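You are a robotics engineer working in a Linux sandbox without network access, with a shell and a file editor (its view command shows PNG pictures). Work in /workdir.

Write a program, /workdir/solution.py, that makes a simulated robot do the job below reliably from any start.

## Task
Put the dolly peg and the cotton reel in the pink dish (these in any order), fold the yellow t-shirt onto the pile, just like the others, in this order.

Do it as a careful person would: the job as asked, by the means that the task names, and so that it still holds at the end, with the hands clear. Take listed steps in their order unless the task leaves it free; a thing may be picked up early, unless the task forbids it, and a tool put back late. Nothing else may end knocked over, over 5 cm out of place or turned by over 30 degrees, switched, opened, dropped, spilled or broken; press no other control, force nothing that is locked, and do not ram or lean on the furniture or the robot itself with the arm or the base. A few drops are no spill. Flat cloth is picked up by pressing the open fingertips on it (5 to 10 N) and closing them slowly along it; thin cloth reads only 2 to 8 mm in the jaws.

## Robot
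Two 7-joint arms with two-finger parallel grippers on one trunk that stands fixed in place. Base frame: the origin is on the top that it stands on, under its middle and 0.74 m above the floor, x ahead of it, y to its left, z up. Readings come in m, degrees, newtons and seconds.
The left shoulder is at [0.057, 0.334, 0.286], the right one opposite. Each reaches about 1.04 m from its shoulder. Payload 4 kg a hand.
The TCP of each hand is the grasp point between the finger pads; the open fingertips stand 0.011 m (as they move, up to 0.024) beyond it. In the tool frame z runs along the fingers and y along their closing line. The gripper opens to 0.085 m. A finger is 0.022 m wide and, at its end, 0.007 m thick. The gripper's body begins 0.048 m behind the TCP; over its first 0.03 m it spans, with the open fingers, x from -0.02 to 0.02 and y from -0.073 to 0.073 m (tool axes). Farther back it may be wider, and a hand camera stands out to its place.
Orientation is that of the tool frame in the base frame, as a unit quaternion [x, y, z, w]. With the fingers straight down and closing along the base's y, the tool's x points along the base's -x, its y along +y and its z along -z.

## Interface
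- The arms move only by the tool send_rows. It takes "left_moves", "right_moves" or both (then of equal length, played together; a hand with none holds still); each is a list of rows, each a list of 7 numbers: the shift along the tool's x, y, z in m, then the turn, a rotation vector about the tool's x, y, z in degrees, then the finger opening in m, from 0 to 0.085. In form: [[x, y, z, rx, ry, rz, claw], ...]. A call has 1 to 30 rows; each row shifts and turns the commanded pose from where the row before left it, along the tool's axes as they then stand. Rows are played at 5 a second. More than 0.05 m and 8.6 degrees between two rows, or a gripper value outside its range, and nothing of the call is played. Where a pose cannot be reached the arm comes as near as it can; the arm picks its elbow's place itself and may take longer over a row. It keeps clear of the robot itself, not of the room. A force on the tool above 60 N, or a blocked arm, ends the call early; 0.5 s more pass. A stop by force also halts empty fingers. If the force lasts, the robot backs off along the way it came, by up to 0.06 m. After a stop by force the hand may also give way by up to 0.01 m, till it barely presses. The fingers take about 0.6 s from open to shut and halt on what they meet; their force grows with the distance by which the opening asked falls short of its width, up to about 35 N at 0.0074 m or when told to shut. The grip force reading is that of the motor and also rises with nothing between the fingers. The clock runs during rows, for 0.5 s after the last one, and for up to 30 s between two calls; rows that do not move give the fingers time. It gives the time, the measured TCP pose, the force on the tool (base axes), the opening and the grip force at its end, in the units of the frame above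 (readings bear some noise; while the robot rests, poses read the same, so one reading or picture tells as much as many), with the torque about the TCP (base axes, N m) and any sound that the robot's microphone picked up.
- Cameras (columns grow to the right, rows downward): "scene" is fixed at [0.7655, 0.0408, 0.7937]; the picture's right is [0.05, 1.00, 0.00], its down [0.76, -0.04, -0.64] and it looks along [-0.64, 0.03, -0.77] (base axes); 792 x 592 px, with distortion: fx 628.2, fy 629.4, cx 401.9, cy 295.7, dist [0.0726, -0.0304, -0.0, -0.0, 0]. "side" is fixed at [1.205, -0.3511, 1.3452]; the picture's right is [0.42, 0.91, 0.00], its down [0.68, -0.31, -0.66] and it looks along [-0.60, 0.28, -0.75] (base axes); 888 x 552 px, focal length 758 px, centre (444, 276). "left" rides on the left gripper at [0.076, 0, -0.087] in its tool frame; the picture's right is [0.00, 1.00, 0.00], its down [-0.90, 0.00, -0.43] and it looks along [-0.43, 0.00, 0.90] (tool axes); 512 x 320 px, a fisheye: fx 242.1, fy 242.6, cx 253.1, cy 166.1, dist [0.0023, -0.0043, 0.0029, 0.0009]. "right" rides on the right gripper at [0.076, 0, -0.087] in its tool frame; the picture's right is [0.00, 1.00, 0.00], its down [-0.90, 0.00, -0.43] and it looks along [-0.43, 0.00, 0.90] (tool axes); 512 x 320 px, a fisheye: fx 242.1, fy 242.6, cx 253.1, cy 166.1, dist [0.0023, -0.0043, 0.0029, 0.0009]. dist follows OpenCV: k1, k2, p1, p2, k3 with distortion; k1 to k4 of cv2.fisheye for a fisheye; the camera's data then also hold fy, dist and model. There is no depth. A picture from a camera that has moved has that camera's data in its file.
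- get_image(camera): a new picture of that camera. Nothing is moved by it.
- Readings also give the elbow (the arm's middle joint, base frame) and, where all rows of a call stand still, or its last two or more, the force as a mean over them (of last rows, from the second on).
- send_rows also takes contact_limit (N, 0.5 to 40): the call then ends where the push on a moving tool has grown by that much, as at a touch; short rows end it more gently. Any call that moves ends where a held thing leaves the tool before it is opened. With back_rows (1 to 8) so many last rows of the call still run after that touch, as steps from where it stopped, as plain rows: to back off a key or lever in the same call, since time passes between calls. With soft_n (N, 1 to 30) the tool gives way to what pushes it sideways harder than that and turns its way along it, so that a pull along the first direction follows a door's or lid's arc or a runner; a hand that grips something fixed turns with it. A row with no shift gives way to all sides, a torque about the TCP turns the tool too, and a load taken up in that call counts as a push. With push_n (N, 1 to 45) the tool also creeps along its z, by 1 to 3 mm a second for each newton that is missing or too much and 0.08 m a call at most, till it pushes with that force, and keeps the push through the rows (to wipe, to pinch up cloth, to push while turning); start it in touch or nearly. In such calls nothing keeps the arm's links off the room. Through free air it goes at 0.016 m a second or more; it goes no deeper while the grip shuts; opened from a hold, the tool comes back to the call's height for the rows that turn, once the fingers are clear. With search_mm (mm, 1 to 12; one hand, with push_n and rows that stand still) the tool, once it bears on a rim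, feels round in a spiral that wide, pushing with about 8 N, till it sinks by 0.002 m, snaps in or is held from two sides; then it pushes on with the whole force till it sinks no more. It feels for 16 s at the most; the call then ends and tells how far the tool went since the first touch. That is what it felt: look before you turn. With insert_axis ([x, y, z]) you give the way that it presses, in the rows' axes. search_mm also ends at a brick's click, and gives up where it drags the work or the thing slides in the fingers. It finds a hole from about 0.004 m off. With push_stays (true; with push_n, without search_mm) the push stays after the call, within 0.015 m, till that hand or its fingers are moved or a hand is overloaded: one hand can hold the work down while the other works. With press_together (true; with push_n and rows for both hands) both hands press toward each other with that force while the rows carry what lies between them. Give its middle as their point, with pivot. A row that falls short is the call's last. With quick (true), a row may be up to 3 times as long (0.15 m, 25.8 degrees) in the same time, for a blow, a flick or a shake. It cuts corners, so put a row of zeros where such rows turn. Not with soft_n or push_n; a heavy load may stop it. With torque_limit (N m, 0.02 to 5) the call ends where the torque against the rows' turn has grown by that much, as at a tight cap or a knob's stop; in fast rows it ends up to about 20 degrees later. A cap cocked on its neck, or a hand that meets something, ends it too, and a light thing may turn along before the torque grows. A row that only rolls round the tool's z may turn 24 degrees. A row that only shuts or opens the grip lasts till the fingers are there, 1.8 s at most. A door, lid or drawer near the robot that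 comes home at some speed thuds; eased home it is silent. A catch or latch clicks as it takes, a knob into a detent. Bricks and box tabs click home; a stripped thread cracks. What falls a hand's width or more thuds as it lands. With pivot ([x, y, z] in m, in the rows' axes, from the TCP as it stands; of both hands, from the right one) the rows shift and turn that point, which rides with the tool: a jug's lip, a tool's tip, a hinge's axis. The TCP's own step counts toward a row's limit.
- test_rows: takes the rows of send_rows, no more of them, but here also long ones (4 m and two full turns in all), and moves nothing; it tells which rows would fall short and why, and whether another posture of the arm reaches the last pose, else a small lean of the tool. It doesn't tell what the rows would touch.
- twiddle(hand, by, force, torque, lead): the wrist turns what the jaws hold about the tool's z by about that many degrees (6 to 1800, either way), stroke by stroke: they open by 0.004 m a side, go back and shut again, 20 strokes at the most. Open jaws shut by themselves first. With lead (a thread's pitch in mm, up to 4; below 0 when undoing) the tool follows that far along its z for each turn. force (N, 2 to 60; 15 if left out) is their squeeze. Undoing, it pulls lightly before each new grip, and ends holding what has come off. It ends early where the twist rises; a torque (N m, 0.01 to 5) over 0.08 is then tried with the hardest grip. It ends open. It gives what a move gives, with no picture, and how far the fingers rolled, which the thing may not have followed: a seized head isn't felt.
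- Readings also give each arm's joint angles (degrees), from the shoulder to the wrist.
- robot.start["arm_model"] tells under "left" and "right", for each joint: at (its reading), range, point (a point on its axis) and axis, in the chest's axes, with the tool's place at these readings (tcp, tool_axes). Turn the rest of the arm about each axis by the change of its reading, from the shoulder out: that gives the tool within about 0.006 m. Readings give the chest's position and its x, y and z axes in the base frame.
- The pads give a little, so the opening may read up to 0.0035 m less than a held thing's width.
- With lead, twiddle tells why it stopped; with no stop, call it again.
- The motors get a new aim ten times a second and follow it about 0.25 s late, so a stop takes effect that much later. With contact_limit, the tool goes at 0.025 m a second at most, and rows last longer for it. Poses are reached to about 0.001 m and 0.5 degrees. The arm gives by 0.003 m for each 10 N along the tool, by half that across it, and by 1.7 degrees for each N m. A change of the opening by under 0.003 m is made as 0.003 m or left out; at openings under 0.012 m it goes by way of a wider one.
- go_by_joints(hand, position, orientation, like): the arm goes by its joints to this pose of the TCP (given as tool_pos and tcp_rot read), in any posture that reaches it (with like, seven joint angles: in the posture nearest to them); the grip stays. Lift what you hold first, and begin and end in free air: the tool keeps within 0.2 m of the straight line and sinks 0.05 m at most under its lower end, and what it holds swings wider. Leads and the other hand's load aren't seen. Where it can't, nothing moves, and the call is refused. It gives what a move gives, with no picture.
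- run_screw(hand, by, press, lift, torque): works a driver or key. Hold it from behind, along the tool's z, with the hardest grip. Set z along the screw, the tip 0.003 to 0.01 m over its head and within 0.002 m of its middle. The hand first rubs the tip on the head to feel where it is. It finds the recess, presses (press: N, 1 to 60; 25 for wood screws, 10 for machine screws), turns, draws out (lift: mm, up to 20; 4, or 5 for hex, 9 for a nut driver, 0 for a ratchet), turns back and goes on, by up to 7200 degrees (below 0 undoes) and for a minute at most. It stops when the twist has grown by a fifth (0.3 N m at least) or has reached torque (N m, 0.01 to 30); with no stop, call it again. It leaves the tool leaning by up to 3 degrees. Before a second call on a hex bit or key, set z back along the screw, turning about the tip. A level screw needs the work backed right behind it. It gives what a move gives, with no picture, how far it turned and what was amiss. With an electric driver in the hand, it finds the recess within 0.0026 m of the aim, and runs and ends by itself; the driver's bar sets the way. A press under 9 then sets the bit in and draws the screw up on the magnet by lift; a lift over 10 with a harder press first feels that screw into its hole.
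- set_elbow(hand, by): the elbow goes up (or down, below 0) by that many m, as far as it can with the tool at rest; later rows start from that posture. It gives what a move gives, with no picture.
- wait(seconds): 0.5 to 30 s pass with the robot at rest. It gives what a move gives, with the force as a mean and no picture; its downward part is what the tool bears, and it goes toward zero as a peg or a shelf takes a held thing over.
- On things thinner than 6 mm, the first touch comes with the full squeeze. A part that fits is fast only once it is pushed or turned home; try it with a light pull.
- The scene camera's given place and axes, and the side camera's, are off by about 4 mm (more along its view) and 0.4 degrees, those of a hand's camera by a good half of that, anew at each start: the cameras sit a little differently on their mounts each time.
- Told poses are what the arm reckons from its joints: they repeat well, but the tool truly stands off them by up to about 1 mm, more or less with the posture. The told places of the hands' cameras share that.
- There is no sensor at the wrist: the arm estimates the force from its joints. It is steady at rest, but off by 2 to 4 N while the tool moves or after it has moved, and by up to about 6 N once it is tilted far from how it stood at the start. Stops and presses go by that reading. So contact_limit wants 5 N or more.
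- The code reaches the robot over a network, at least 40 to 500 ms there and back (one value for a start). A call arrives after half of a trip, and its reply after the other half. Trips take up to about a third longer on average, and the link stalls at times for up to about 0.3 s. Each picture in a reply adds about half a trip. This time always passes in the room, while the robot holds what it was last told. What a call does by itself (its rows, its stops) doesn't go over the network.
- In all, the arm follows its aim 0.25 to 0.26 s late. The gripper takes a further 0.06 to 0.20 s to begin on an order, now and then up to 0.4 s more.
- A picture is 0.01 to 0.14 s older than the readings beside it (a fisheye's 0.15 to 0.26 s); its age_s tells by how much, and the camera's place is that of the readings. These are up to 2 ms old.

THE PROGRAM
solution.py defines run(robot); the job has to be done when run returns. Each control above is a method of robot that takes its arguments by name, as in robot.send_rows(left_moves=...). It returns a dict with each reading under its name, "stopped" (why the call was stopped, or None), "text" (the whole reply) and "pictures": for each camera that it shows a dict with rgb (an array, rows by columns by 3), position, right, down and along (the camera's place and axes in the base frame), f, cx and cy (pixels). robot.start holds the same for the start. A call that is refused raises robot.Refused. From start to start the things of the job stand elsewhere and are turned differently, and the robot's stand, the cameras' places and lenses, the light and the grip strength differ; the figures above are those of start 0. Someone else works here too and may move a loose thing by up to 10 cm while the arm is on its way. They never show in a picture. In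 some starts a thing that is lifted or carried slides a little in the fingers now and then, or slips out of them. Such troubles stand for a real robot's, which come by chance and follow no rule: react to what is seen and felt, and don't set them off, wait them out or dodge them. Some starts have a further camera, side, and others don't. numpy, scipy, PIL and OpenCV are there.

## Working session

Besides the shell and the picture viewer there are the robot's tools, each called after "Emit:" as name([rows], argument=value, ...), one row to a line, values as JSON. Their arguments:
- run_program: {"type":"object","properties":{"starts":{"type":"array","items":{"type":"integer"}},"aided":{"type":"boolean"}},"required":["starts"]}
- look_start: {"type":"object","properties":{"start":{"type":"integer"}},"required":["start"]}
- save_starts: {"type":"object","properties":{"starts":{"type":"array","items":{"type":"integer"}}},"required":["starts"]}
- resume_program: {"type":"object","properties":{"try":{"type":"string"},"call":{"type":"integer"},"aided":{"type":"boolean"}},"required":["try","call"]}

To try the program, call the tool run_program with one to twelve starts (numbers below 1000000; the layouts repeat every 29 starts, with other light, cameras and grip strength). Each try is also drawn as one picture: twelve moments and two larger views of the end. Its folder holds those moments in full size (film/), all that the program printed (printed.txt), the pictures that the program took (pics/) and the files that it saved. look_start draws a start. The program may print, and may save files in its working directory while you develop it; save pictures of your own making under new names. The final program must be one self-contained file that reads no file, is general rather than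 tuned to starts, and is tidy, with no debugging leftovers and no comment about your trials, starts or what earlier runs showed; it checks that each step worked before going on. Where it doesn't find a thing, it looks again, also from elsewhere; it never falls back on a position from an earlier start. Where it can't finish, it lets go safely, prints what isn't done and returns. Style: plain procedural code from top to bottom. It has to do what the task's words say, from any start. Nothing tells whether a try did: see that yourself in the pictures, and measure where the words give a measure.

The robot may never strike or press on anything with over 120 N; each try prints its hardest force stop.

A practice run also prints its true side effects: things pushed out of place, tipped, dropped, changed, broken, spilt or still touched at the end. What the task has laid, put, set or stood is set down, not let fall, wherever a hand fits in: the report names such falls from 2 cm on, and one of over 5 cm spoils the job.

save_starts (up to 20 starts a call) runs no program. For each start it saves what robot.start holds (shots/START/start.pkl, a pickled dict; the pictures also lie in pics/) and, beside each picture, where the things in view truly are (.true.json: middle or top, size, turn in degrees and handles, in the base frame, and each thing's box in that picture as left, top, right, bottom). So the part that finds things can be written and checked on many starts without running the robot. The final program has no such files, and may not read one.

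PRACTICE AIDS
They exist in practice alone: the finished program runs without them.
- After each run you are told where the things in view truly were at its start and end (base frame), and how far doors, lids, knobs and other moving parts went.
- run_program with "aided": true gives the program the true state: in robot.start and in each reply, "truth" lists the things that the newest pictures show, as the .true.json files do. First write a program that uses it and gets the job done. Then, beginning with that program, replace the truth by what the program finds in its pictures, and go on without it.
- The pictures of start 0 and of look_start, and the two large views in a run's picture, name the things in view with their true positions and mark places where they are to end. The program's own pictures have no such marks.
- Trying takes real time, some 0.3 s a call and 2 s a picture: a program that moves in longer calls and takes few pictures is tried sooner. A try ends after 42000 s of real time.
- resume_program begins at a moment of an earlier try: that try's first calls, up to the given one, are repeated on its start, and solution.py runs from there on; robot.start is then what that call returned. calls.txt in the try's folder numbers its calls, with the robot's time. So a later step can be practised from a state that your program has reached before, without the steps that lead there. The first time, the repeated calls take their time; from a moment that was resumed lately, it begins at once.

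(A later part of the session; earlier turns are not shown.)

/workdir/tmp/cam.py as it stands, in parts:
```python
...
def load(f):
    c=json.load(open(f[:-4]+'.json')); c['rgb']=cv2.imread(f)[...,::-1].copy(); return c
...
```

View /workdir/tmp/g.png

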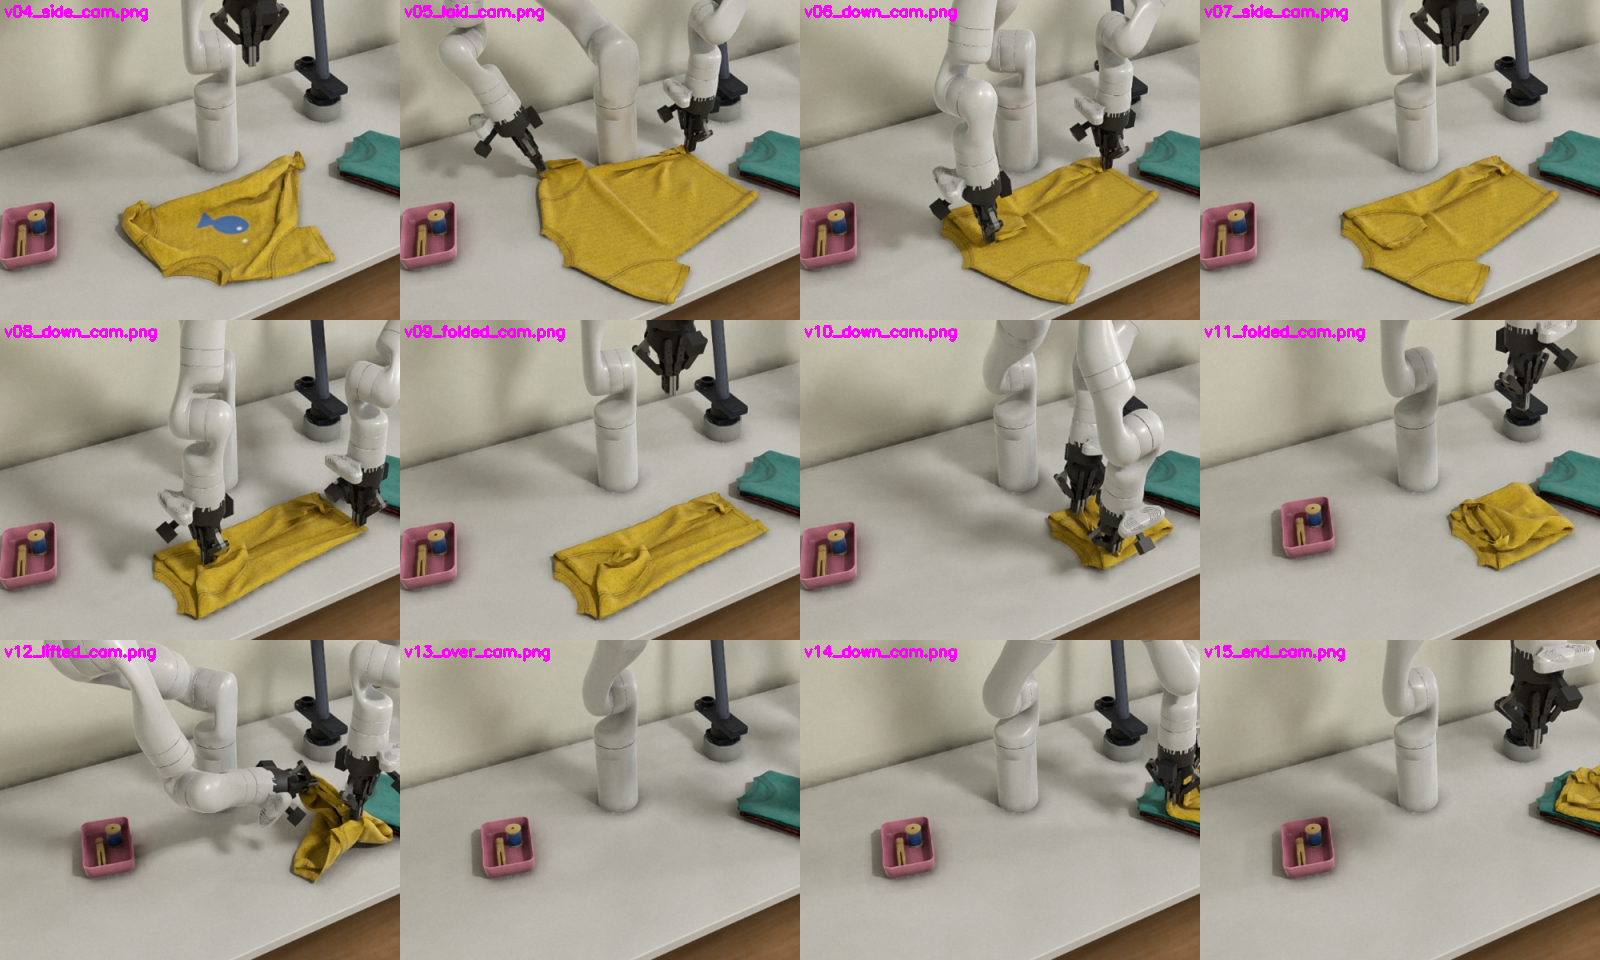

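```bash
cd /workdir/tmp; cat pin.py; grep -n -A12 '^def pinch' sol012/4_cloth.py; python pin.py 012 | cut -c1-150 | head -90
```

```text
import sys,glob,re
for b in sys.argv[1].split(','):
  for run in sorted(glob.glob(f'/workdir/runs/{b}_start*')):
    L=open(run+'/log.txt').read().split('\n');calls=[]
    for l in L:
        m=re.match(r'(\d+) t=([\d.]+) real=(\d+) (\S+) (.*)',l)
        if m: calls.append([int(m[1]),float(m[2]),int(m[3]),m[4],m[5],[]])
        elif l.startswith('      ') and calls: calls[-1][5].append(l.strip())
    for a,c,n in zip(calls,calls[1:],calls[2:]):
        if 'push_n' in c[4]:
            z=lambda k:[re.findall(r'[-\d.]+',x)[:8] for x in k[5] if x[0] in 'lr']
            s=' | '.join(f"z {float(p[2])-.024:.3f}>{float(q[2])-.024:.3f} F{p[5]}>{q[5]} o{q[6]} g{q[7]} next o{r[6]}" for p,q,r in zip(z(a),z(c),z(n)+z(n)))
            print(run[-9:],c[0],c[3].split('/')[1][:10],f'dt {c[1]-a[1]:.1f} real {c[2]-a[2]}',s,[x[:80] for x in c[5] if x[0] in '#S'])
68:def pinch(robot, poses, opening=PINCH):
69-    """Press the open fingertips on the cloth and shut them; true if every hand has some."""
70-    move(robot, {hand: [(backed(pose, pose[2] + 0.085), opening),
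71-                        (backed(pose, pose[2] + 0.011 * np.linalg.norm(pose[4:])), opening)] for hand, pose in poses.items()})
72-    set_grip(robot, {hand: opening * np.array([1, 0.75, 0.5, 0]) for hand in poses}, push_n=8)
73-    return holding(poses)
74-
75-
76-def let_go(robot, hands):
77-    """Open the fingers where they are and draw them back."""
78-    set_grip(robot, {hand: [0.03] for hand in hands})
79-    clear = {hand: backed(now[hand], now[hand][2] + 0.04) for hand in hands}
80-    move(robot, {hand: [(pose, None), (raised(pose, 0.07), None)] for hand, pose in clear.items()})
12_start0 83 draw_out dt 5.3 real 332 z 0.021>0.008 F1.4>7.1 o0.0035 g34.6 next o0.0035 []
12_start0 90 draw_out dt 3.3 real 222 z 0.009>0.005 F0.5>8.2 o0.0035 g34.7 next o0.0035 []
12_start0 104 draw_out dt 3.9 real 133 z 0.012>0.003 F1.8>7.9 o0.0032 g35.0 next o0.0032 []
12_start0 110 draw_out dt 2.9 real 182 z 0.008>0.003 F-0.7>8.7 o0.0032 g34.4 next o0.0032 []
12_start0 123 lay_flat dt 3.7 real 241 z 0.008>0.002 F1.7>7.1 o0.0029 g20.9 next o0.0026 | z 0.010>0.005 F0.0>6.1 o0.0058 g22.7 next o0.0051 []
12_start0 137 fold_far_s dt 7.5 real 429 z 0.007>0.002 F1.2>8.7 o0.0016 g4.7 next o0.0013 | z 0.009>0.003 F-0.8>8.4 o0.0032 g34.9 next o0.0029 []
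12_start0 147 fold_in_ha dt 11.5 real 578 z 0.013>0.005 F1.8>7.7 o0.0019 g12.4 next o0.0019 | z 0.013>0.003 F0.2>7.9 o0.0029 g5.4 next o0.0013 []
12_start0 158 put_on_pil dt 2.2 real 26 z 0.030>0.022 F2.1>2.7 o0.0 g27.6 next o0.0301 []
12_start1 71 draw_out dt 4.7 real 240 z 0.019>0.006 F1.3>7.0 o0.0064 g24.7 next o0.0048 []
12_start1 78 draw_out dt 2.5 real 164 z 0.007>0.004 F-1.0>7.0 o0.0064 g26.4 next o0.0048 []
12_start1 90 draw_out dt 4.1 real 162 z 0.011>0.003 F1.4>8.5 o0.0056 g28.3 next o0.0052 []
12_start1 96 draw_out dt 6.8 real 501 z 0.008>0.005 F-1.1>8.5 o0.0043 g13.7 next o0.0052 []
12_start1 107 lay_flat dt 7.2 real 519 z 0.008>0.003 F-0.2>8.7 o0.0028 g7.6 next o0.0028 | z 0.011>0.003 F-0.7>8.1 o0.0041 g30.0 next o0.0041 []
12_start1 121 fold_far_s dt 8.1 real 423 z 0.011>0.006 F1.6>8.7 o0.0043 g14.1 next o0.0043 | z 0.010>0.005 F-0.2>8.7 o0.0036 g25.9 next o0.0036 []
12_start1 131 lay_flat dt 6.8 real 421 z 0.010>0.004 F0.1>6.0 o0.0041 g12.8 next o0.0036 | z 0.009>0.005 F-0.8>8.2 o0.0043 g29.4 next o0.0041 ['# stop
12_start1 145 lay_flat dt 8.0 real 257 z 0.007>0.003 F2.0>8.7 o0.0024 g26.5 next o0.0024 | z 0.008>0.002 F-1.0>7.8 o0.0032 g8.3 next o0.0028 ['# stops
2_start10 71 draw_out dt 4.7 real 296 z 0.020>0.012 F2.6>9.4 o0.0048 g26.5 next o0.0044 []
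2_start10 77 draw_out dt 11.7 real 679 z 0.007>0.002 F0.7>7.4 o0.004 g6.5 next o0.0044 []
2_start10 88 draw_out dt 7.7 real 208 z 0.014>0.004 F1.1>9.1 o0.004 g26.8 next o0.004 []
2_start10 94 draw_out dt 3.0 real 196 z 0.009>0.003 F0.4>8.5 o0.004 g26.7 next o0.004 []
2_start10 103 lay_flat dt 7.4 real 537 z 0.009>0.002 F1.1>8.1 o0.0029 g5.9 next o0.0029 | z 0.009>0.002 F-0.3>8.8 o0.0059 g11.7 next o0.0053 []
2_start10 115 lay_flat dt 7.6 real 365 z 0.008>0.002 F1.3>8.5 o0.0035 g10.0 next o0.0035 | z 0.007>0.002 F-1.1>7.7 o0.004 g8.0 next o0.004 []
2_start10 127 lay_flat dt 7.5 real 333 z 0.008>0.003 F0.5>8.0 o0.0044 g9.0 next o0.0035 | z 0.009>0.002 F-1.2>7.9 o0.004 g10.0 next o0.0035 []
2_start10 141 fold_far_s dt 7.9 real 319 z 0.008>0.002 F3.1>8.3 o0.0035 g8.8 next o0.0035 | z 0.006>0.002 F0.6>7.5 o0.0035 g27.3 next o0.0035 []
2_start12 100 draw_out dt 5.5 real 347 z 0.019>0.008 F1.8>8.1 o0.004 g32.1 next o0.004 ['# hardest press of base, trunk or arm so far: 90 N', '# stops
2_start12 108 draw_out dt 2.4 real 152 z 0.008>0.003 F-2.2>8.5 o0.0048 g20.4 next o0.004 ['# hardest press of base, trunk or arm so far: 90 N', '# sto
2_start12 121 lay_flat dt 4.1 real 191 z 0.011>0.006 F3.3>8.5 o0.0048 g21.3 next o0.0043 | z 0.009>0.003 F0.3>9.1 o0.0048 g22.3 next o0.0048 ['# harde
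2_start12 147 draw_out dt 3.7 real 356 z 0.012>0.006 F0.9>7.7 o0.0048 g32.0 next o0.0048 ['# hardest press of base, trunk or arm so far: 90 N', '# sto
2_start12 159 draw_out dt 2.0 real 153 z 0.222>0.214 F-1.2>2.2 o0.0 g25.4 next o0.0048 ['# the right upper arm leant on something, up to 17 N', '# har
2_start12 175 draw_out dt 3.6 real 174 z 0.012>0.003 F0.7>7.0 o0.0043 g23.6 next o0.0043 ['# hardest press of base, trunk or arm so far: 90 N', '# sto
2_start12 188 draw_out dt 1.8 real 95 z 0.147>0.141 F0.4>1.2 o0.0 g25.6 next o0.004 ['# hardest press of base, trunk or arm so far: 90 N', '# stops so
2_start12 204 draw_out dt 1.9 real 7 z 0.092>0.090 F1.9>2.7 o0.0 g25.6 next o0.03 ['# hardest press of base, trunk or arm so far: 90 N', '# stops so f
2_start12 221 draw_out dt 3.6 real 124 z 0.013>0.004 F0.1>8.3 o0.0048 g31.7 next o0.0043 ['# hardest press of base, trunk or arm so far: 90 N', '# sto
2_start12 233 draw_out dt 7.2 real 304 z 0.011>0.004 F0.8>9.9 o0.0029 g14.9 next o0.004 ['# hardest press of base, trunk or arm so far: 90 N', '# stop
2_start13 70 draw_out dt 3.4 real 125 z 0.018>0.010 F0.9>7.4 o0.0044 g36.7 next o0.0044 []
2_start13 76 draw_out dt 4.0 real 228 z 0.009>0.005 F2.3>9.3 o0.0044 g36.6 next o0.0041 []
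2_start13 87 lay_flat dt 11.8 real 571 z 0.009>0.003 F-0.1>7.8 o0.0024 g5.3 next o0.0024 | z 0.011>0.002 F1.2>10.0 o0.0044 g36.9 next o0.0044 []
2_start13 102 draw_out dt 2.8 real 211 z 0.010>0.010 F1.6>7.2 o0.0041 g36.8 next o0.0036 []
2_start13 108 draw_out dt 2.8 real 224 z 0.008>0.003 F-1.3>8.7 o0.0036 g36.6 next o0.0036 []
2_start13 119 lay_flat dt 7.4 real 393 z 0.010>0.003 F0.8>7.8 o0.0036 g8.5 next o0.0032 | z 0.011>0.005 F1.3>9.1 o0.006 g20.3 next o0.0053 []
2_start13 133 lay_flat dt 11.2 real 434 z 0.008>0.002 F1.4>8.7 o0.0012 g2.6 next o0.0003 | z 0.009>0.003 F-0.4>8.0 o0.0032 g5.8 next o0.0015 []
2_start13 146 draw_out dt 7.8 real 250 z 0.014>0.003 F-0.4>7.9 o0.0032 g11.2 next o0.0027 []
12_start2 68 draw_out dt 4.4 real 180 z 0.019>0.007 F0.4>8.0 o0.0064 g17.5 next o0.0052 []
12_start2 74 draw_out dt 4.4 real 240 z 0.009>0.002 F1.3>7.6 o0.0032 g29.6 next o0.0032 []
12_start2 84 draw_out dt 3.3 real 130 z 0.013>0.004 F1.4>5.2 o0.0032 g28.7 next o0.0032 []
12_start2 90 draw_out dt 4.1 real 152 z 0.007>0.002 F0.7>7.9 o0.0044 g17.9 next o0.0036 []
12_start2 100 lay_flat dt 6.9 real 405 z 0.008>0.003 F1.2>7.3 o0.0028 g13.5 next o0.0028 | z 0.008>0.002 F0.2>7.3 o0.0028 g6.9 next o0.0028 []
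12_start2 131 lay_flat dt 3.9 real 199 z 0.008>0.004 F0.0>8.1 o0.0052 g17.6 next o0.0048 | z 0.010>0.003 F0.9>6.6 o0.0036 g28.9 next o0.0036 []
12_start2 143 lay_flat dt 7.3 real 448 z 0.008>0.002 F0.5>7.7 o0.0028 g13.0 next o0.0024 | z 0.007>0.002 F1.1>8.1 o0.0024 g11.0 next o0.0024 []
12_start2 155 fold_far_s dt 7.4 real 199 z 0.005>0.002 F0.8>8.0 o0.0028 g13.8 next o0.0028 | z 0.008>0.002 F-0.6>6.7 o0.0024 g10.7 next o0.0024 []
12_start2 163 fold_in_ha dt 11.2 real 443 z 0.010>0.004 F-1.2>7.4 o0.004 g29.0 next o0.0036 | z 0.013>0.005 F0.7>7.7 o0.0024 g3.3 next o0.002 []
2_start22 72 draw_out dt 7.8 real 507 z 0.019>0.009 F0.2>7.9 o0.0073 g9.6 next o0.0068 []
2_start22 79 draw_out dt 3.7 real 302 z 0.008>0.004 F2.4>8.2 o0.0035 g21.0 next o0.0064 []
2_start22 92 lay_flat dt 7.7 real 303 z 0.007>0.002 F0.3>8.4 o0.0033 g9.6 next o0.0029 | z 0.010>0.004 F0.4>7.4 o0.0064 g11.5 next o0.0059 []
2_start22 107 draw_out dt 3.4 real 215 z 0.009>0.003 F0.9>7.0 o0.0048 g20.4 next o0.0044 []
2_start22 113 draw_out dt 2.7 real 185 z 0.007>0.002 F1.1>9.3 o0.004 g20.9 next o0.0044 []
2_start22 126 lay_flat dt 8.2 real 469 z 0.010>0.005 F1.3>9.1 o0.0035 g21.0 next o0.0033 | z 0.010>0.003 F-0.3>8.0 o0.0029 g8.3 next o0.0029 []
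2_start22 140 lay_flat dt 7.6 real 314 z 0.008>0.004 F-0.1>7.6 o0.0048 g5.3 next o0.004 | z 0.008>0.002 F0.2>8.2 o0.0033 g20.9 next o0.0033 []
12_start3 160 draw_out dt 5.0 real 292 z 0.020>0.008 F-0.5>6.9 o0.0035 g34.3 next o0.0032 []
12_start3 167 draw_out dt 7.4 real 429 z 0.008>0.004 F0.7>7.8 o0.0038 g7.5 next o0.0032 []
12_start3 180 lay_flat dt 3.7 real 324 z 0.011>0.009 F2.2>6.2 o0.0059 g26.2 next o0.0056 | z 0.010>0.005 F0.9>8.5 o0.0046 g34.9 next o0.0038 []
12_start3 195 draw_out dt 3.4 real 163 z 0.011>0.002 F-0.1>8.2 o0.0038 g23.7 next o0.0038 []
12_start3 201 draw_out dt 3.6 real 249 z 0.008>0.005 F2.3>8.4 o0.0038 g34.5 next o0.0038 []
12_start3 214 lay_flat dt 7.5 real 429 z 0.008>0.002 F0.1>8.1 o0.0024 g14.9 next o0.0024 | z 0.012>0.006 F-0.2>8.1 o0.0049 g35.0 next o0.0046 []
12_start3 228 lay_flat dt 7.7 real 292 z 0.011>0.006 F-1.4>9.1 o0.0038 g34.6 next o0.0035 | z 0.011>0.011 F3.5>8.9 o0.0077 g18.1 next o0.0066 []
12_start5 76 draw_out dt 3.9 real 217 z 0.020>0.007 F-0.1>7.9 o0.0048 g23.7 next o0.0044 []
12_start5 83 draw_out dt 2.8 real 176 z 0.008>0.003 F0.4>7.3 o0.0048 g22.4 next o0.0044 []
12_start5 97 draw_out dt 3.9 real 143 z 0.012>0.003 F0.3>7.0 o0.0041 g37.6 next o0.0041 []
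12_start5 103 draw_out dt 3.3 real 220 z 0.008>0.002 F0.4>7.5 o0.0024 g23.9 next o0.0041 []
12_start5 116 lay_flat dt 7.2 real 529 z 0.007>0.002 F-0.5>8.0 o0.0036 g22.8 next o0.0032 | z 0.010>0.003 F0.2>9.3 o0.0041 g10.4 next o0.0041 []
12_start5 130 lay_flat dt 7.3 real 519 z 0.010>0.005 F-2.3>7.7 o0.0036 g37.8 next o0.0032 | z 0.010>0.006 F0.1>8.4 o0.0071 g20.7 next o0.0068 []
12_start5 144 lay_flat dt 3.8 real 243 z 0.008>0.002 F-1.1>7.1 o0.0032 g37.5 next o0.0027 | z 0.008>0.002 F-0.2>8.5 o0.0027 g38.1 next o0.0027 []
12_start5 160 lay_flat dt 7.4 real 263 z 0.007>0.002 F0.1>9.2 o0.0024 g16.5 next o0.002 | z 0.007>0.001 F-0.4>7.7 o0.0036 g23.9 next o0.0032 []
12_start6 70 draw_out dt 7.7 real 552 z 0.018>0.009 F1.3>7.9 o0.0059 g18.4 next o0.0049 []
12_start6 77 draw_out dt 3.6 real 288 z 0.009>0.003 F-0.1>7.5 o0.0035 g29.2 next o0.0049 []
12_start6 90 lay_flat dt 3.4 real 122 z 0.010>0.002 F0.3>8.1 o0.0049 g33.1 next o0.0043 | z 0.007>0.002 F-2.0>7.9 o0.0035 g28.3 next o0.0035 []
12_start6 104 lay_flat dt 7.2 real 626 z 0.009>0.004 F-0.5>8.1 o0.0035 g41.9 next o0.0035 | z 0.009>0.002 F-0.3>7.0 o0.0027 g6.5 next o0.0027 []
12_start6 118 lay_flat dt 3.5 real 181 z 0.009>0.003 F-0.5>6.9 o0.0041 g28.7 next o0.0035 | z 0.009>0.002 F-0.4>6.3 o0.0035 g27.2 next o0.0035 []
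12_start6 149 lay_flat dt 11.6 real 454 z 0.007>0.002 F-0.8>8.2 o0.0019 g10.4 next o0.0019 | z 0.007>0.002 F-1.8>8.7 o0.0035 g11.2 next o0.0035 ['# ha
12_start7 83 draw_out dt 4.0 real 274 z 0.018>0.009 F0.3>8.1 o0.0045 g41.8 next o0.0045 []
12_start7 89 draw_out dt 8.6 real 661 z 0.007>0.003 F2.0>8.2 o0.0045 g11.1 next o0.0038 []
12_start7 103 draw_out dt 7.4 real 243 z 0.011>0.002 F0.8>8.1 o0.0035 g16.1 next o0.0035 []
12_start7 109 draw_out dt 3.3 real 213 z 0.006>0.002 F-0.2>7.3 o0.0032 g41.7 next o0.0035 []
12_start7 122 lay_flat dt 3.6 real 234 z 0.006>0.003 F0.4>8.7 o0.0029 g41.9 next o0.0029 | z 0.010>0.005 F-0.5>8.1 o0.0038 g41.7 next o0.0038 []
12_start7 136 fold_far_s dt 11.8 real 619 z 0.008>0.003 F-0.6>7.6 o0.0026 g5.9 next o0.0026 | z 0.009>0.002 F2.1>7.9 o0.0035 g11.5 next o0.0035 []
12_start7 148 fold_in_ha dt 7.5 real 483 z 0.013>0.004 F0.0>7.7 o0.0006 g0.2 next o0.0301 | z 0.008>0.004 F0.7>8.9 o0.0038 g41.6 next o0.0301 []
12_start9 72 draw_out dt 4.7 real 311 z 0.019>0.009 F0.5>7.5 o0.004 g37.6 next o0.004 []
12_start9 79 draw_out dt 7.5 real 589 z 0.008>0.003 F1.0>8.4 o0.0036 g6.4 next o0.004 []
12_start9 92 lay_flat dt 3.7 real 138 z 0.009>0.003 F0.4>8.6 o0.004 g25.6 next o0.0036 | z 0.009>0.003 F-0.6>7.8 o0.0036 g24.8 next o0.0036 []
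12_start9 106 lay_flat dt 7.5 real 589 z 0.007>0.004 F-0.3>8.5 o0.0047 g22.1 next o0.0043 | z 0.008>0.002 F-0.3>9.5 o0.0036 g7.2 next o0.0036 []
```

```bash
cd /workdir/tmp; python - <<'E'
import cv2,numpy as np,glob
d='/workdir/runs/013_start2/'
def c(f,box,s=420):
    a=cv2.imread(d+f);x,y,w=box;a=a[y:y+w,x:x+w];return cv2.resize(a,(s,s),interpolation=cv2.INTER_CUBIC)
r1=[c('v09_folded_cam.png',(230,230,300)),c('v10_down_cam.png',(340,270,190)),c('v11_folded_cam.png',(350,290,190)),c('v12_lifted_cam.png',(360,270,200))]
r2=[c('v07_side_top.png',(70,70,300)),c('v09_folded_top.png',(100,100,240)),c('v11_folded_top.png',(145,145,150)),c('v12_lifted_top.png',(120,120,200))]
cv2.imwrite('g.png',np.vstack([np.hstack(r1),np.hstack(r2)]))
E
grep -A3 -E '^(130|131|134|156|157) ' ../runs/013_start2/log.txt | grep -v '^SHOW\|take_pic\|show/' | cut -c1-160; python -c "
import pickle,glob
s=pickle.load(open(glob.glob('/workdir/shots/*/start.pkl')[0],'rb'))
m=s['arm_model']['right'];print([j['range'] for j in (m['joints'] if 'joints' in m else m)])" 2>&1 | cut -c1-400
```

```text
130 t=292.5 real=5247 pinch/fold_in_half/fold_shirt {'left_moves': 4, 'right_moves': 4, 'push_n': 8}
      l [0.2446, -0.1803, 0.0291] F[-1.5, -1.3, 8.5] o0.0036 g11.8 q[82, 47, 2, 97, 32, 32, -96]
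      r [0.3707, -0.1538, 0.0282] F[2.0, -0.7, 8.3] o0.004 g28.5 q[17, 39, -13, 116, 10, 33, -33]
131 t=298.1 real=5562 carry/lay_down/fold_in_half {'left_moves': 21, 'right_moves': 21}
      l [0.2455, -0.2741, 0.0404] F[0.9, 0.0, 1.6] o0.0032 g10.9 q[73, 51, -5, 83, 18, 33, -89]
      r [0.3907, -0.2758, 0.0444] F[-1.5, 0.3, 1.3] o0.004 g29.0 q[-8, 39, -16, 114, 5, 42, -7]
--
134 t=300.9 real=5676 let_go/lay_down/fold_in_half {'left_moves': 3, 'right_moves': 3}
      l [0.2394, -0.2855, 0.1505] F[1.6, -1.1, 1.0] o0.0304 g0.0 q[72, 43, -8, 75, 16, 48, -87]
      r [0.4015, -0.3001, 0.1548] F[0.4, 0.8, 0.5] o0.03 g0.1 q[-13, 27, -18, 106, 2, 61, -2]
135 t=304.0 real=5704 look_at/find_dish/bring_dish_back {'right_moves': 12}
--
156 t=352.4 real=6340 pinch/put_on_pile/fold_shirt {'right_moves': 4, 'left_moves': 4, 'push_n': 8}
      l [0.3782, -0.2814, 0.0309] F[-4.3, 0.2, 10.4] o0.0064 g17.0 q[51, 69, -1, 44, -25, 70, -90]
      r [0.2453, -0.2916, 0.0324] F[3.1, 2.2, 8.5] o0.0068 g14.1 q[-11, 36, -3, 137, -22, 30, 2]
157 t=354.6 real=6471 carry/put_on_pile/fold_shirt {'right_moves': 8, 'left_moves': 8}
      l [0.3727, -0.1681, 0.1277] F[-1.2, -1.9, 1.7] o0.0052 g28.9 q[59, 46, 6, 71, -7, 63, -76]
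      r [0.239, -0.2006, 0.1159] F[2.8, -1.3, 0.5] o0.006 g13.0 q[-52, 56, -28, 136, -34, 46, 51]
Traceback (most recent call last):
  File "<string>", line 4, in <module>
    m=s['arm_model']['right'];print([j['range'] for j in (m['joints'] if 'joints' in m else m)])
                                     ~^^^^^^^^^
TypeError: string indices must be integers, not 'str'
```

View /workdir/tmp/g.png

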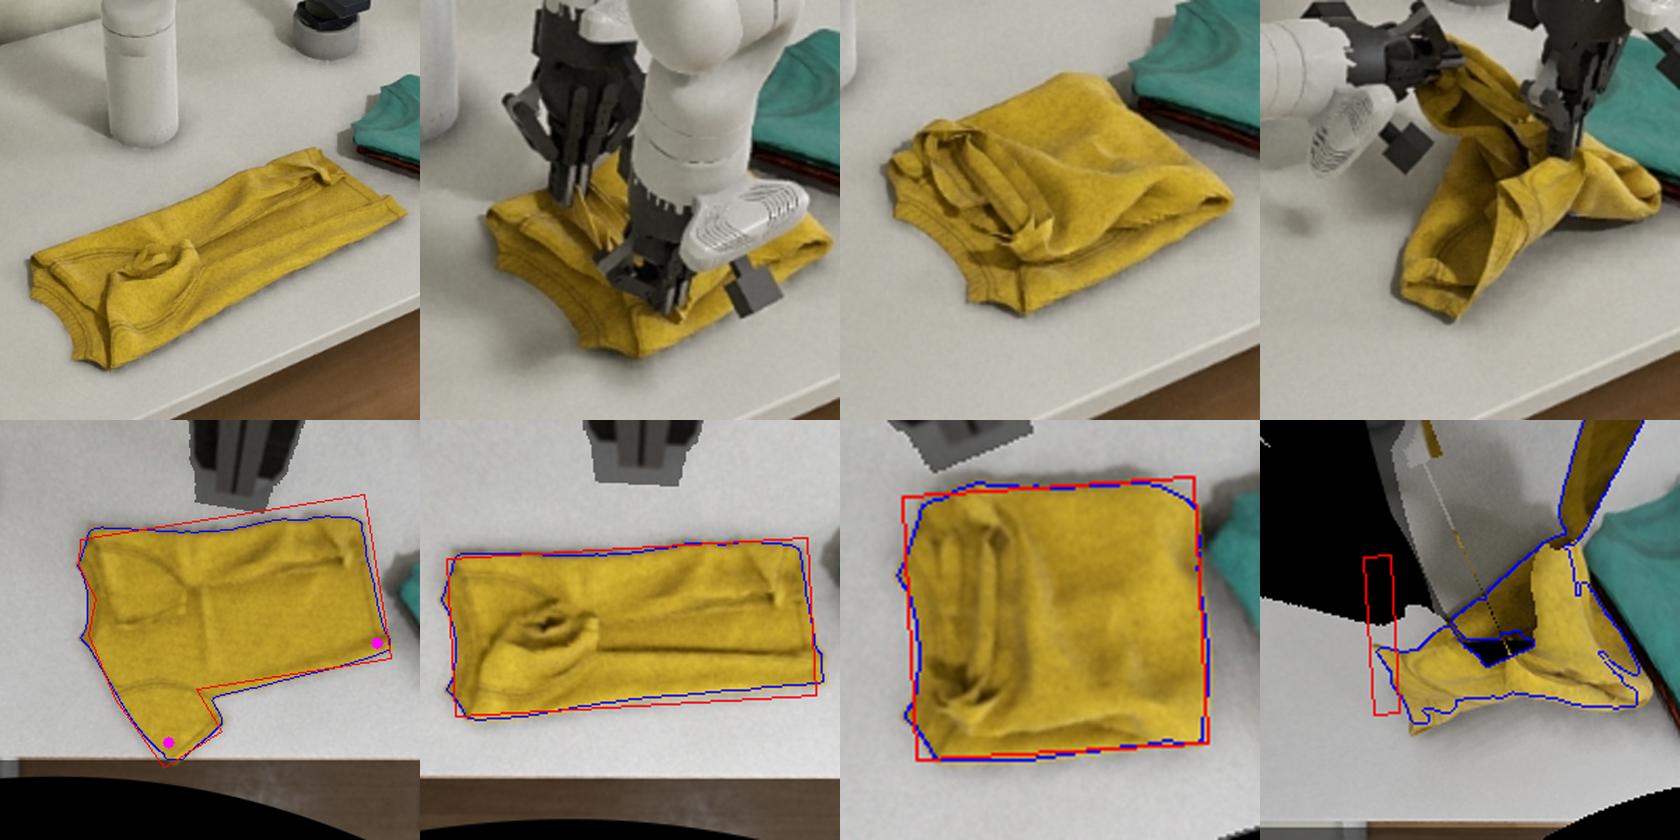

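```bash
cd /workdir; ls -la sim tmp/t3_* | cut -c20-; head -60 sim/t3.py 2>/dev/null | cut -c1-220
```

```text
agent 253335 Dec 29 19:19 tmp/t3_all_0.024.png
agent 279838 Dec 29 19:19 tmp/t3_flap_0.024.png
agent 353964 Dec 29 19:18 tmp/t3_sling_0.017.png
agent 369806 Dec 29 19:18 tmp/t3_sling_0.024.png



agent  4096 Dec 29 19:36 .
agent  4096 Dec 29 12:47 ..
agent  7323 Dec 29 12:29 cloth.py
agent   464 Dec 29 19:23 go.py
agent  1229 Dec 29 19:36 go2.py
agent   300 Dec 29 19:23 go3.py
agent  2280 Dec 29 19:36 go4.py
agent  9332 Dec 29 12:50 heap0.npy
agent  5548 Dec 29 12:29 jit.py
agent   215 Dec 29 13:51 many.sh
agent 11857 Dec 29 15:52 mock.py
agent   763 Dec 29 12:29 t1.py
agent  1805 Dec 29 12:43 t2.py
agent  2271 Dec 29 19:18 t3.py
agent   348 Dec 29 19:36 two.sh
import sys,time,numpy as np,cv2
sys.path[:0]=['/workdir/sim','/workdir/tmp']
from cloth import *
mode=sys.argv[1];C=float(sys.argv[2])
def roll(s,z,at,r):
    a=np.clip((s-at)/r,0,np.pi);rest=np.maximum(s-at-np.pi*r,0);R=r-z
    return np.where(s>at,at+R*np.sin(a)-rest,s),np.where(s>at,r-R*np.cos(a),z)
c=Cloth(C,.6,.6);U=c.U
c.boxes([([0,0,-.02],[2,2,.02],0),([.5,0,.021],[.1085,.088,.021],0)])
u,v=U[:,0].copy(),U[:,1].copy();z=0*u
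u,z=roll(u,z,.083,.004);u,z=roll(-u,z,.08,.0075)
v,z=roll(v,z,.17 if mode=='sling' else .198,.019)
c.X[:,0]=v;c.X[:,1]=u;c.X[:,2]=z+.002;c.advance(400)
F=[]
def snap():
    m=c.X[:,:3].mean(0);F.append(np.vstack([draw(c,230,m,(0,-1,.1),650),draw(c,230,m,(1,0,.1),650),draw(c,230,m,(-1,0,.1),650),draw(c,230,m,(0.01,0,1),650)]))
snap();X=c.X[:,:3].astype(float)
if mode=='sling':
    at=.235;ids=np.where((abs(abs(U[:,0])-.06)<.013)&(abs(U[:,1]-at)<.011))[0];d=at+.0
    b=U[ids,1]-at
    loc=np.c_[b*.3*-1,X[ids,1],.011-abs(b)];p=np.array([X[ids,0].mean(),0,.012])
    L=.225
    path=[(p[0]-.03,.08),(p[0]-.1,.2),(p[0]-.15,.32),(.3,.32),(.5+.1085+.02,.32),(.5+.1085+.02,.255),(.55,.24),(.48,.19),(.43,.125),(.5-.1085+.01,.062)]
    path=[(p[0]-.03,.08),(p[0]-.1,.2),(p[0]-.15,.32),(.2,.32),(.5-.1085-.02,.32),(.5-.1085-.02,.255),(.45,.24),(.52,.19),(.57,.125),(.5+.1085-.01,.062)]
    # flip: collar half must end on top -> lay towards -x
    path=[(p[0]-.03,.08),(p[0]-.1,.2),(p[0]-.15,.32),(.3,.32),(.5+.1085+.02,.32),(.5+.1085+.02,.255),(.55,.24),(.48,.19),(.43,.125),(.5-.1085+.01,.062)]
else:
    win=(abs(abs(X[:,1])-.06)<.013)&(X[:,0]<.056)
    if mode=='flap': win&=~((abs(U[:,0])<.083)&(U[:,1]<.2))
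    ids=np.where(win)[0];b=X[ids,0]-.028
    lay=np.minimum(X[ids,2],.02)
    loc=np.c_[b*.15+np.sign(b)*lay*.25,X[ids,1],.028-abs(b)+lay*.3];p=np.array([.028,0,.004])
    path=[(.05,.08),(.12,.18),(.17,.27),(.3,.27),(.5-.1085-.03,.27),(.5-.1085-.03,.185),(.43,.165),(.49,.127),(.53,.082),(.5+.1085-.056,.062)]
c.advance(200,ids,p+loc);snap()
for k,(x,z) in enumerate(path):
    q=np.array([x,0,z]);n=int(max(np.linalg.norm(q-p)/.15,.3)/.004);c.advance(n,ids,q+loc);p=q
    if k in(1,2,4,6,8,9): snap()
c.advance(400);snap();print(mode,C,c.X[:,:3].min(0),c.X[:,:3].max(0))
cv2.imwrite(f'../tmp/t3_{mode}_{C}.png',np.hstack(F))
```

View /workdir/tmp/t3_flap_0.024.png

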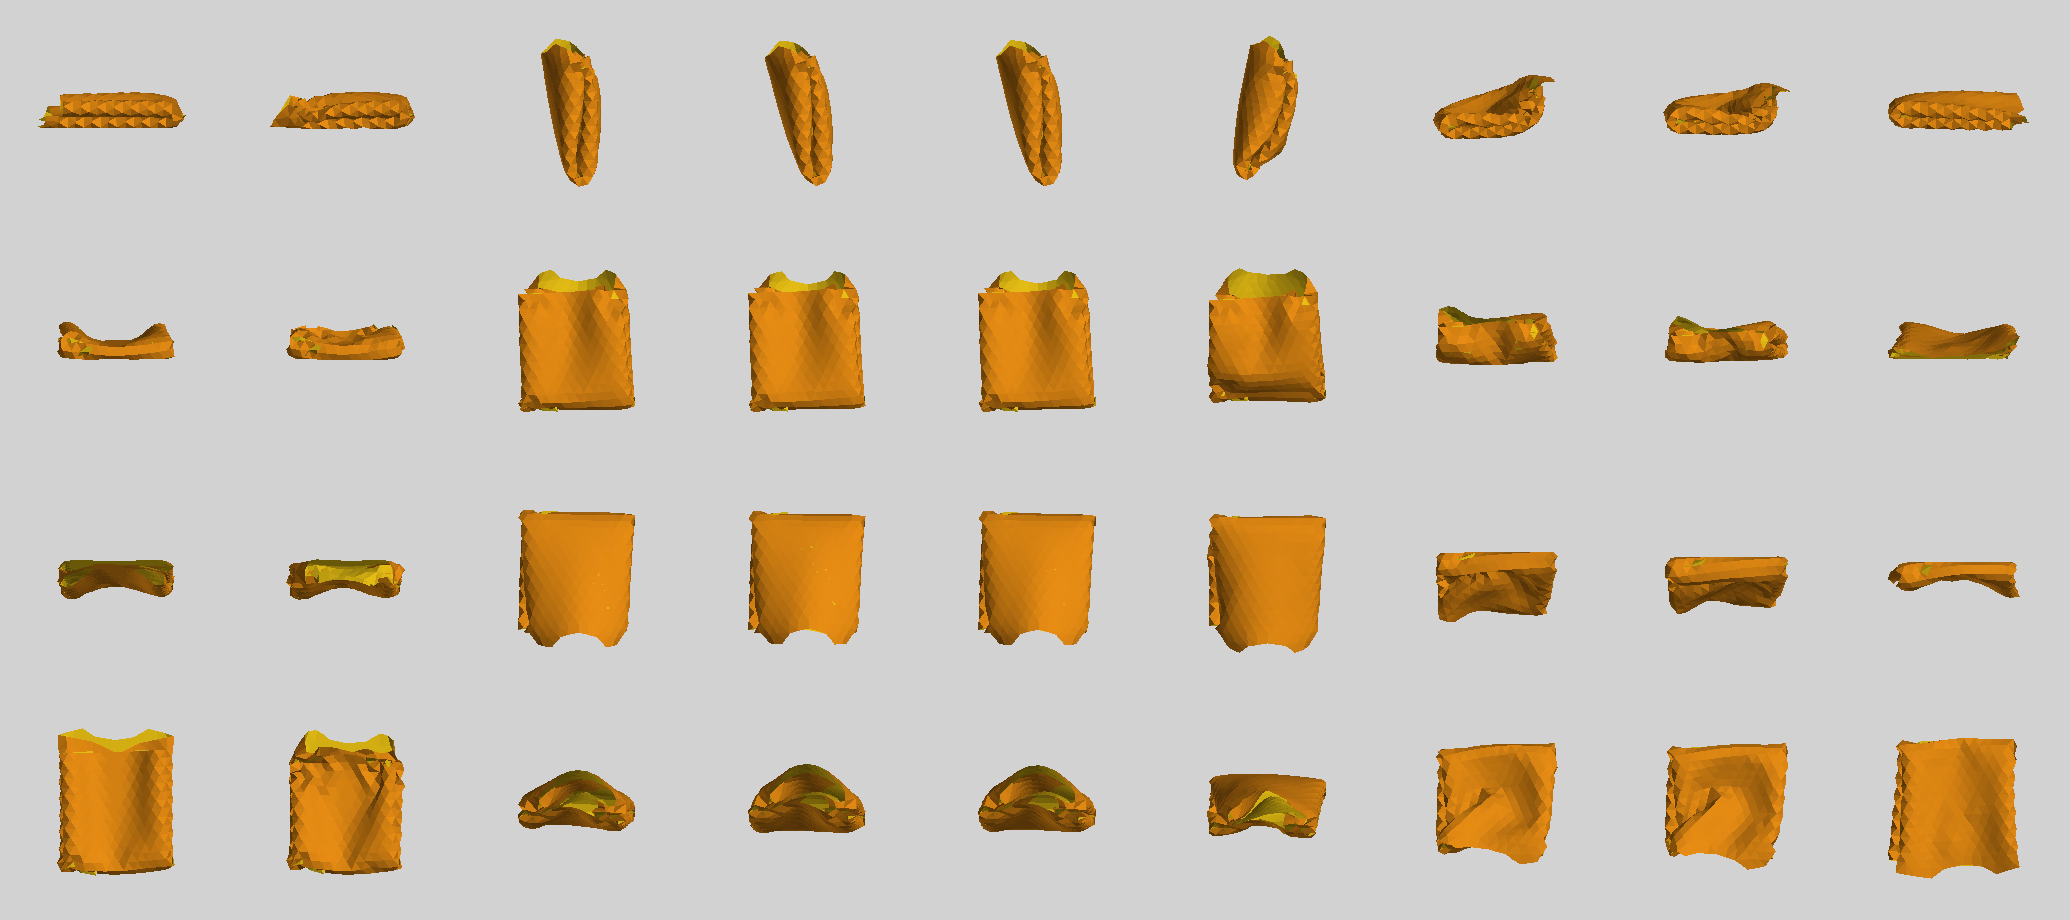

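```bash
cd /workdir/tmp; python -c "
import cv2,numpy as np
a=[cv2.imread(f't3_sling_{c}.png') for c in ('0.017','0.024')]
cv2.imwrite('g.png',cv2.resize(np.vstack(a),None,fx=.7,fy=.7,interpolation=cv2.INTER_AREA))"; cat ../sim/cloth.py | cut -c1-200 | head -120
```

```text
import numpy as np,cv2
from scipy.spatial import Delaunay,cKDTree
from jit import Jit
HALF=np.array([(0,.018),(.03,.013),(.05,0),(.146,.022),(.255,.076),(.215,.166),(.15,.14),(.15,.42)])
def _narrow():
    nc=0
    for k in range(nvt):
        i0=IVT[2*k];j=3*IVT[2*k+1];i1=IT[j];i2=IT[j+1];i3=IT[j+2]
        a=X[i1];e=X[i2]-a;f=X[i3]-a;p=X[i0]-a
        ee=dot(e,e);ef=dot(e,f);ff=dot(f,f);pe=dot(p,e);pf=dot(p,f);d=1./(ee*ff-ef*ef+1e-14)
        s=(ff*pe-ef*pf)*d;t=(ee*pf-ef*pe)*d
        if s<-.05 or t<-.05 or s+t>1.05: continue
        r=p-e*s-f*t;l=sqrt(dot(r,r)+1e-14)
        if l<reach and nc<nmax:
            j=4*nc;IC[j]=i0;IC[j+1]=i1;IC[j+2]=i2;IC[j+3]=i3;CW[nc]=ex+ey*(s+t-1.)-ez*s-ew*t;CN[nc]=r/l;nc+=1
    for k in range(nee):
        j=2*IEE[2*k];i0=IE[j];i1=IE[j+1];j=2*IEE[2*k+1];i2=IE[j];i3=IE[j+1]
        e=X[i1]-X[i0];f=X[i3]-X[i2];p=X[i0]-X[i2]
        ee=dot(e,e);ef=dot(e,f);ff=dot(f,f);pe=dot(p,e);pf=dot(p,f)
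        s=min(max((ef*pf-pe*ff)/(ee*ff-ef*ef+1e-13),0.),1.);t=(ef*s+pf)/ff
        if t<0. or t>1. or s<.001 or s>.999: continue
        r=p+e*s-f*t;l=sqrt(dot(r,r)+1e-14)
        if l<reach and nc<nmax:
            j=4*nc;IC[j]=i0;IC[j+1]=i1;IC[j+2]=i2;IC[j+3]=i3;CW[nc]=ex*(1.-s)+ey*s-ez*(1.-t)-ew*t;CN[nc]=r/l;nc+=1
def _step():
    for ks in range(nsub):
        for i in range(nv):
            P[i]=X[i];X[i]+=(V[i]*damp+g*W[i])*dt
        for k in range(ng):
            i=IG[k];X[i]=P[i]+GD[k]
        for k in range(nb):
            j=4*k;i0=IB[j];i1=IB[j+1];i2=IB[j+2];i3=IB[j+3];w=BK[k];a=lane(w,0);b=lane(w,1);c=lane(w,2);d=lane(w,3)
            r=X[i0]*a+X[i1]*b+X[i2]*c+X[i3]*d
            r=(r+(r-P[i0]*a-P[i1]*b-P[i2]*c-P[i3]*d)*bdamp)*BS[k]
            X[i0]-=r*a*W[i0];X[i1]-=r*b*W[i1];X[i2]-=r*c*W[i2];X[i3]-=r*d*W[i3]
        for k in range(ne):
            i0=IE[2*k];i1=IE[2*k+1];r=X[i1]-X[i0];l=sqrt(dot(r,r)+1e-14);a=W[i0];b=W[i1]
            r=r*((l-EL[k])/(l*(a+b+soft)));X[i0]+=r*a;X[i1]-=r*b
        for k in range(nc):
            j=4*k;i0=IC[j];i1=IC[j+1];i2=IC[j+2];i3=IC[j+3];w=CW[k];a=lane(w,0);b=lane(w,1);c=lane(w,2);d=lane(w,3);m=CN[k]
            r=X[i0]*a+X[i1]*b+X[i2]*c+X[i3]*d;e=thick-dot(r,m)
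            if e>0.:
                e=min(e,.0004);r=r-P[i0]*a-P[i1]*b-P[i2]*c-P[i3]*d;r=r-m*dot(r,m)
                r=(m*e-r*min(1.,muc*min(e,.00005)/sqrt(dot(r,r)+1e-16)))/(a*a*W[i0]+b*b*W[i1]+c*c*W[i2]+d*d*W[i3]+.05)
                X[i0]+=r*a*W[i0];X[i1]+=r*b*W[i1];X[i2]+=r*c*W[i2];X[i3]+=r*d*W[i3]
        for i in range(nv):
            x=X[i]
            if lane(x,2)<.06 and W[i]>0.:
                for k in range(nbox):
                    j=4*k;u=BOX[j+1];v=BOX[j+2];r=x-BOX[j];r=ex*dot(r,u)+ey*dot(r,v)+ez*dot(r,ez);h=BOX[j+3]
                    r=r-min(max(r,-h),h);l=sqrt(dot(r,r)+1e-16);e=.012-l
                    if e>0.:
                        m=(u*lane(r,0)+v*lane(r,1)+ez*lane(r,2))/l;r=x-P[i];r=r-m*dot(r,m)
                        x=x+m*e-r*min(1.,mut*e/sqrt(dot(r,r)+1e-16))
                X[i]=x
            V[i]=(x-P[i])/dt
def v4(a): a=np.asarray(a,'f4');o=np.zeros((len(a),4),'f4');o[:,:a.shape[1]]=a;return o
def b4(a): return np.repeat(np.asarray(a,'f4')[:,None],4,1)
class Cloth:
    def __init__(s,c=.017,mut=.5,muc=.6,h=.015):
        poly=np.r_[HALF,HALF[:0:-1]*[-1,1]];B=[]
        for a,b in zip(poly,np.roll(poly,-1,0)):
            n=max(1,round(np.linalg.norm(b-a)/h));B+=[a+(b-a)*k/n for k in range(n)]
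        pf=poly.astype('f4');ins=lambda p:cv2.pointPolygonTest(pf*1000,(float(p[0]*1000),float(p[1]*1000)),True)/1000
        G=[(x+h/2*(j%2),y) for j,y in enumerate(np.arange(.42,0,-h*.866)) for x in np.arange(-.3,.3,h)]
        U=np.array(B+[p for p in G if ins(p)>.55*h]);T=Delaunay(U).simplices
        ar=lambda T:((U[T[:,1]]-U[T[:,0]])[:,0]*(U[T[:,2]]-U[T[:,0]])[:,1]-(U[T[:,1]]-U[T[:,0]])[:,1]*(U[T[:,2]]-U[T[:,0]])[:,0])/2
        T=T[np.array([ins(U[t].mean(0))>1e-3 for t in T])&(abs(ar(T))>1e-6)];T=np.where((ar(T)<0)[:,None],T[:,::-1],T)
        D={}
        for t in T:
            for k in range(3): D.setdefault(tuple(sorted((t[k],t[(k+1)%3]))),[]).append(t[(k+2)%3])
        keys=list(D);np.random.RandomState(0).shuffle(keys)
        E=np.array(keys,'i8');IB=np.array([[*e,*D[e]] for e in keys if len(D[e])==2],'i8');K=[];Sg=[];s.dt=dt=.001
        cot=lambda a,b:a@b/abs(a[0]*b[1]-a[1]*b[0]);A0=abs(ar(T)).sum()/len(U)
        for q in IB:
            x=U[q];e0,e1,e2,e3,e4=x[1]-x[0],x[2]-x[0],x[3]-x[0],x[2]-x[1],x[3]-x[1]
            c1,c2,c3,c4=cot(e0,e1),cot(e0,e2),cot(-e0,e3),cot(-e0,e4);k=np.array([c3+c4,c1+c2,-c1-c3,-c2-c4])
            A=(abs(e0[0]*e1[1]-e0[1]*e1[0])+abs(e0[0]*e2[1]-e0[1]*e2[0]))/2;st=c**3*9.81/A/A0*dt*dt
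            K.append(k);Sg.append(st/(1+st*k@k*9))
        s.U,s.T,s.E=U,np.ascontiguousarray(T,'i8'),E;n=len(U)
        s.X=v4(np.c_[U,np.full(n,.002)]);s.V=s.X*0;s.W=b4(np.ones(n));s.n=n
        far=lambda A,B:np.linalg.norm(A[:,None]-B[None],axis=2)
        s.okvt=far(U,U[T].mean(1))>.024;M=U[E].mean(1);s.okee=far(M,M)>.025
        nm=40000;com=dict(X=s.X,V=s.V,W=s.W,P=s.X*0,IT=s.T,IE=E,IC=np.zeros(4*nm,'i8'),CW=np.zeros((nm,4),'f4'),CN=np.zeros((nm,4),'f4'),nmax=nm,ex=[1,0,0,0],ey=[0,1,0,0],ez=[0,0,1,0],ew=[0,0,0,1],
          nv=n,ne=len(E),nb=len(IB),IB=IB,BK=v4(K),BS=b4(Sg),EL=b4(np.linalg.norm(U[E[:,0]]-U[E[:,1]],axis=1)),dt=dt,g=[0,0,-9.81*dt,0],damp=.996,bdamp=8.,soft=.1,thick=.0036,reach=.0065,mut=mut,muc=m
        s.nar,s.stp=Jit(_narrow),Jit(_step);s.nar.set(**com);s.stp.set(**com);s.ref=None
    def boxes(s,L):
        o=[]
        for c,half,yaw in L: a=np.radians(yaw);o+=[c,[np.cos(a),np.sin(a),0],[-np.sin(a),np.cos(a),0],np.maximum(np.array(half)-.01,0)]
        s.stp.set(BOX=v4(o),nbox=len(L))
    def advance(s,n,ids=(),target=None):
        ids=np.array(ids,'i8');s.W[:]=1;s.W[ids]=0
        s.stp.set(ng=len(ids),IG=ids,GD=v4((target-s.X[ids,:3])/(4*n)) if len(ids) else v4(np.zeros((1,3))))
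        for k in range(n):
            X=s.X[:,:3]
            d=None if s.ref is None else X-s.ref
            if d is None or abs(d-(d.max(0)+d.min(0))/2).max()>.003:
                s.ref=X.copy();m=cKDTree(X).sparse_distance_matrix(cKDTree(X[s.T].mean(1)),.0155,output_type='ndarray')
                vt=np.c_[m['i'],m['j']];vt=np.ascontiguousarray(vt[s.okvt[vt[:,0],vt[:,1]]],'i8')
                ee=cKDTree(X[s.E].mean(1)).query_pairs(.015,output_type='ndarray');ee=np.ascontiguousarray(ee[s.okee[ee[:,0],ee[:,1]]],'i8')
                s.nar.set(IVT=vt,nvt=len(vt),IEE=ee,nee=len(ee))
            s.nar();s.stp(nc=s.nar.get('nc'))
    def at(s,u,v): return int(np.argmin(np.linalg.norm(s.U-[u,v],axis=1)))
def draw(c,size=400,centre=None,view=(0,0,1),scale=650):
    X=c.X[:,:3].astype(float);z=np.array(view,float);z/=np.linalg.norm(z);r=np.array([0,1,0.]) if abs(z[1])<.9 else np.array([1,0,0.]);r-=z*(r@z);r/=np.linalg.norm(r);d=np.cross(r,z)
    X0=X-(X.mean(0) if centre is None else centre);uv=np.c_[X0@r,X0@d]*scale+size/2;im=np.full((size,size,3),210,'u1')
    N=np.cross(X[c.T[:,1]]-X[c.T[:,0]],X[c.T[:,2]]-X[c.T[:,0]]);N/=np.linalg.norm(N,axis=1)[:,None];f=N@z;L=abs(N@(z+.5*r-.3*d))/1.15
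    for t in np.argsort((X@z)[c.T].mean(1)): cv2.fillConvexPoly(im,(uv[c.T[t]]*16).astype('i4'),tuple(map(float,np.array((20,190,230) if f[t]>0 else (20,140,230))*(.35+.65*L[t]))),8,4)
    return im
```

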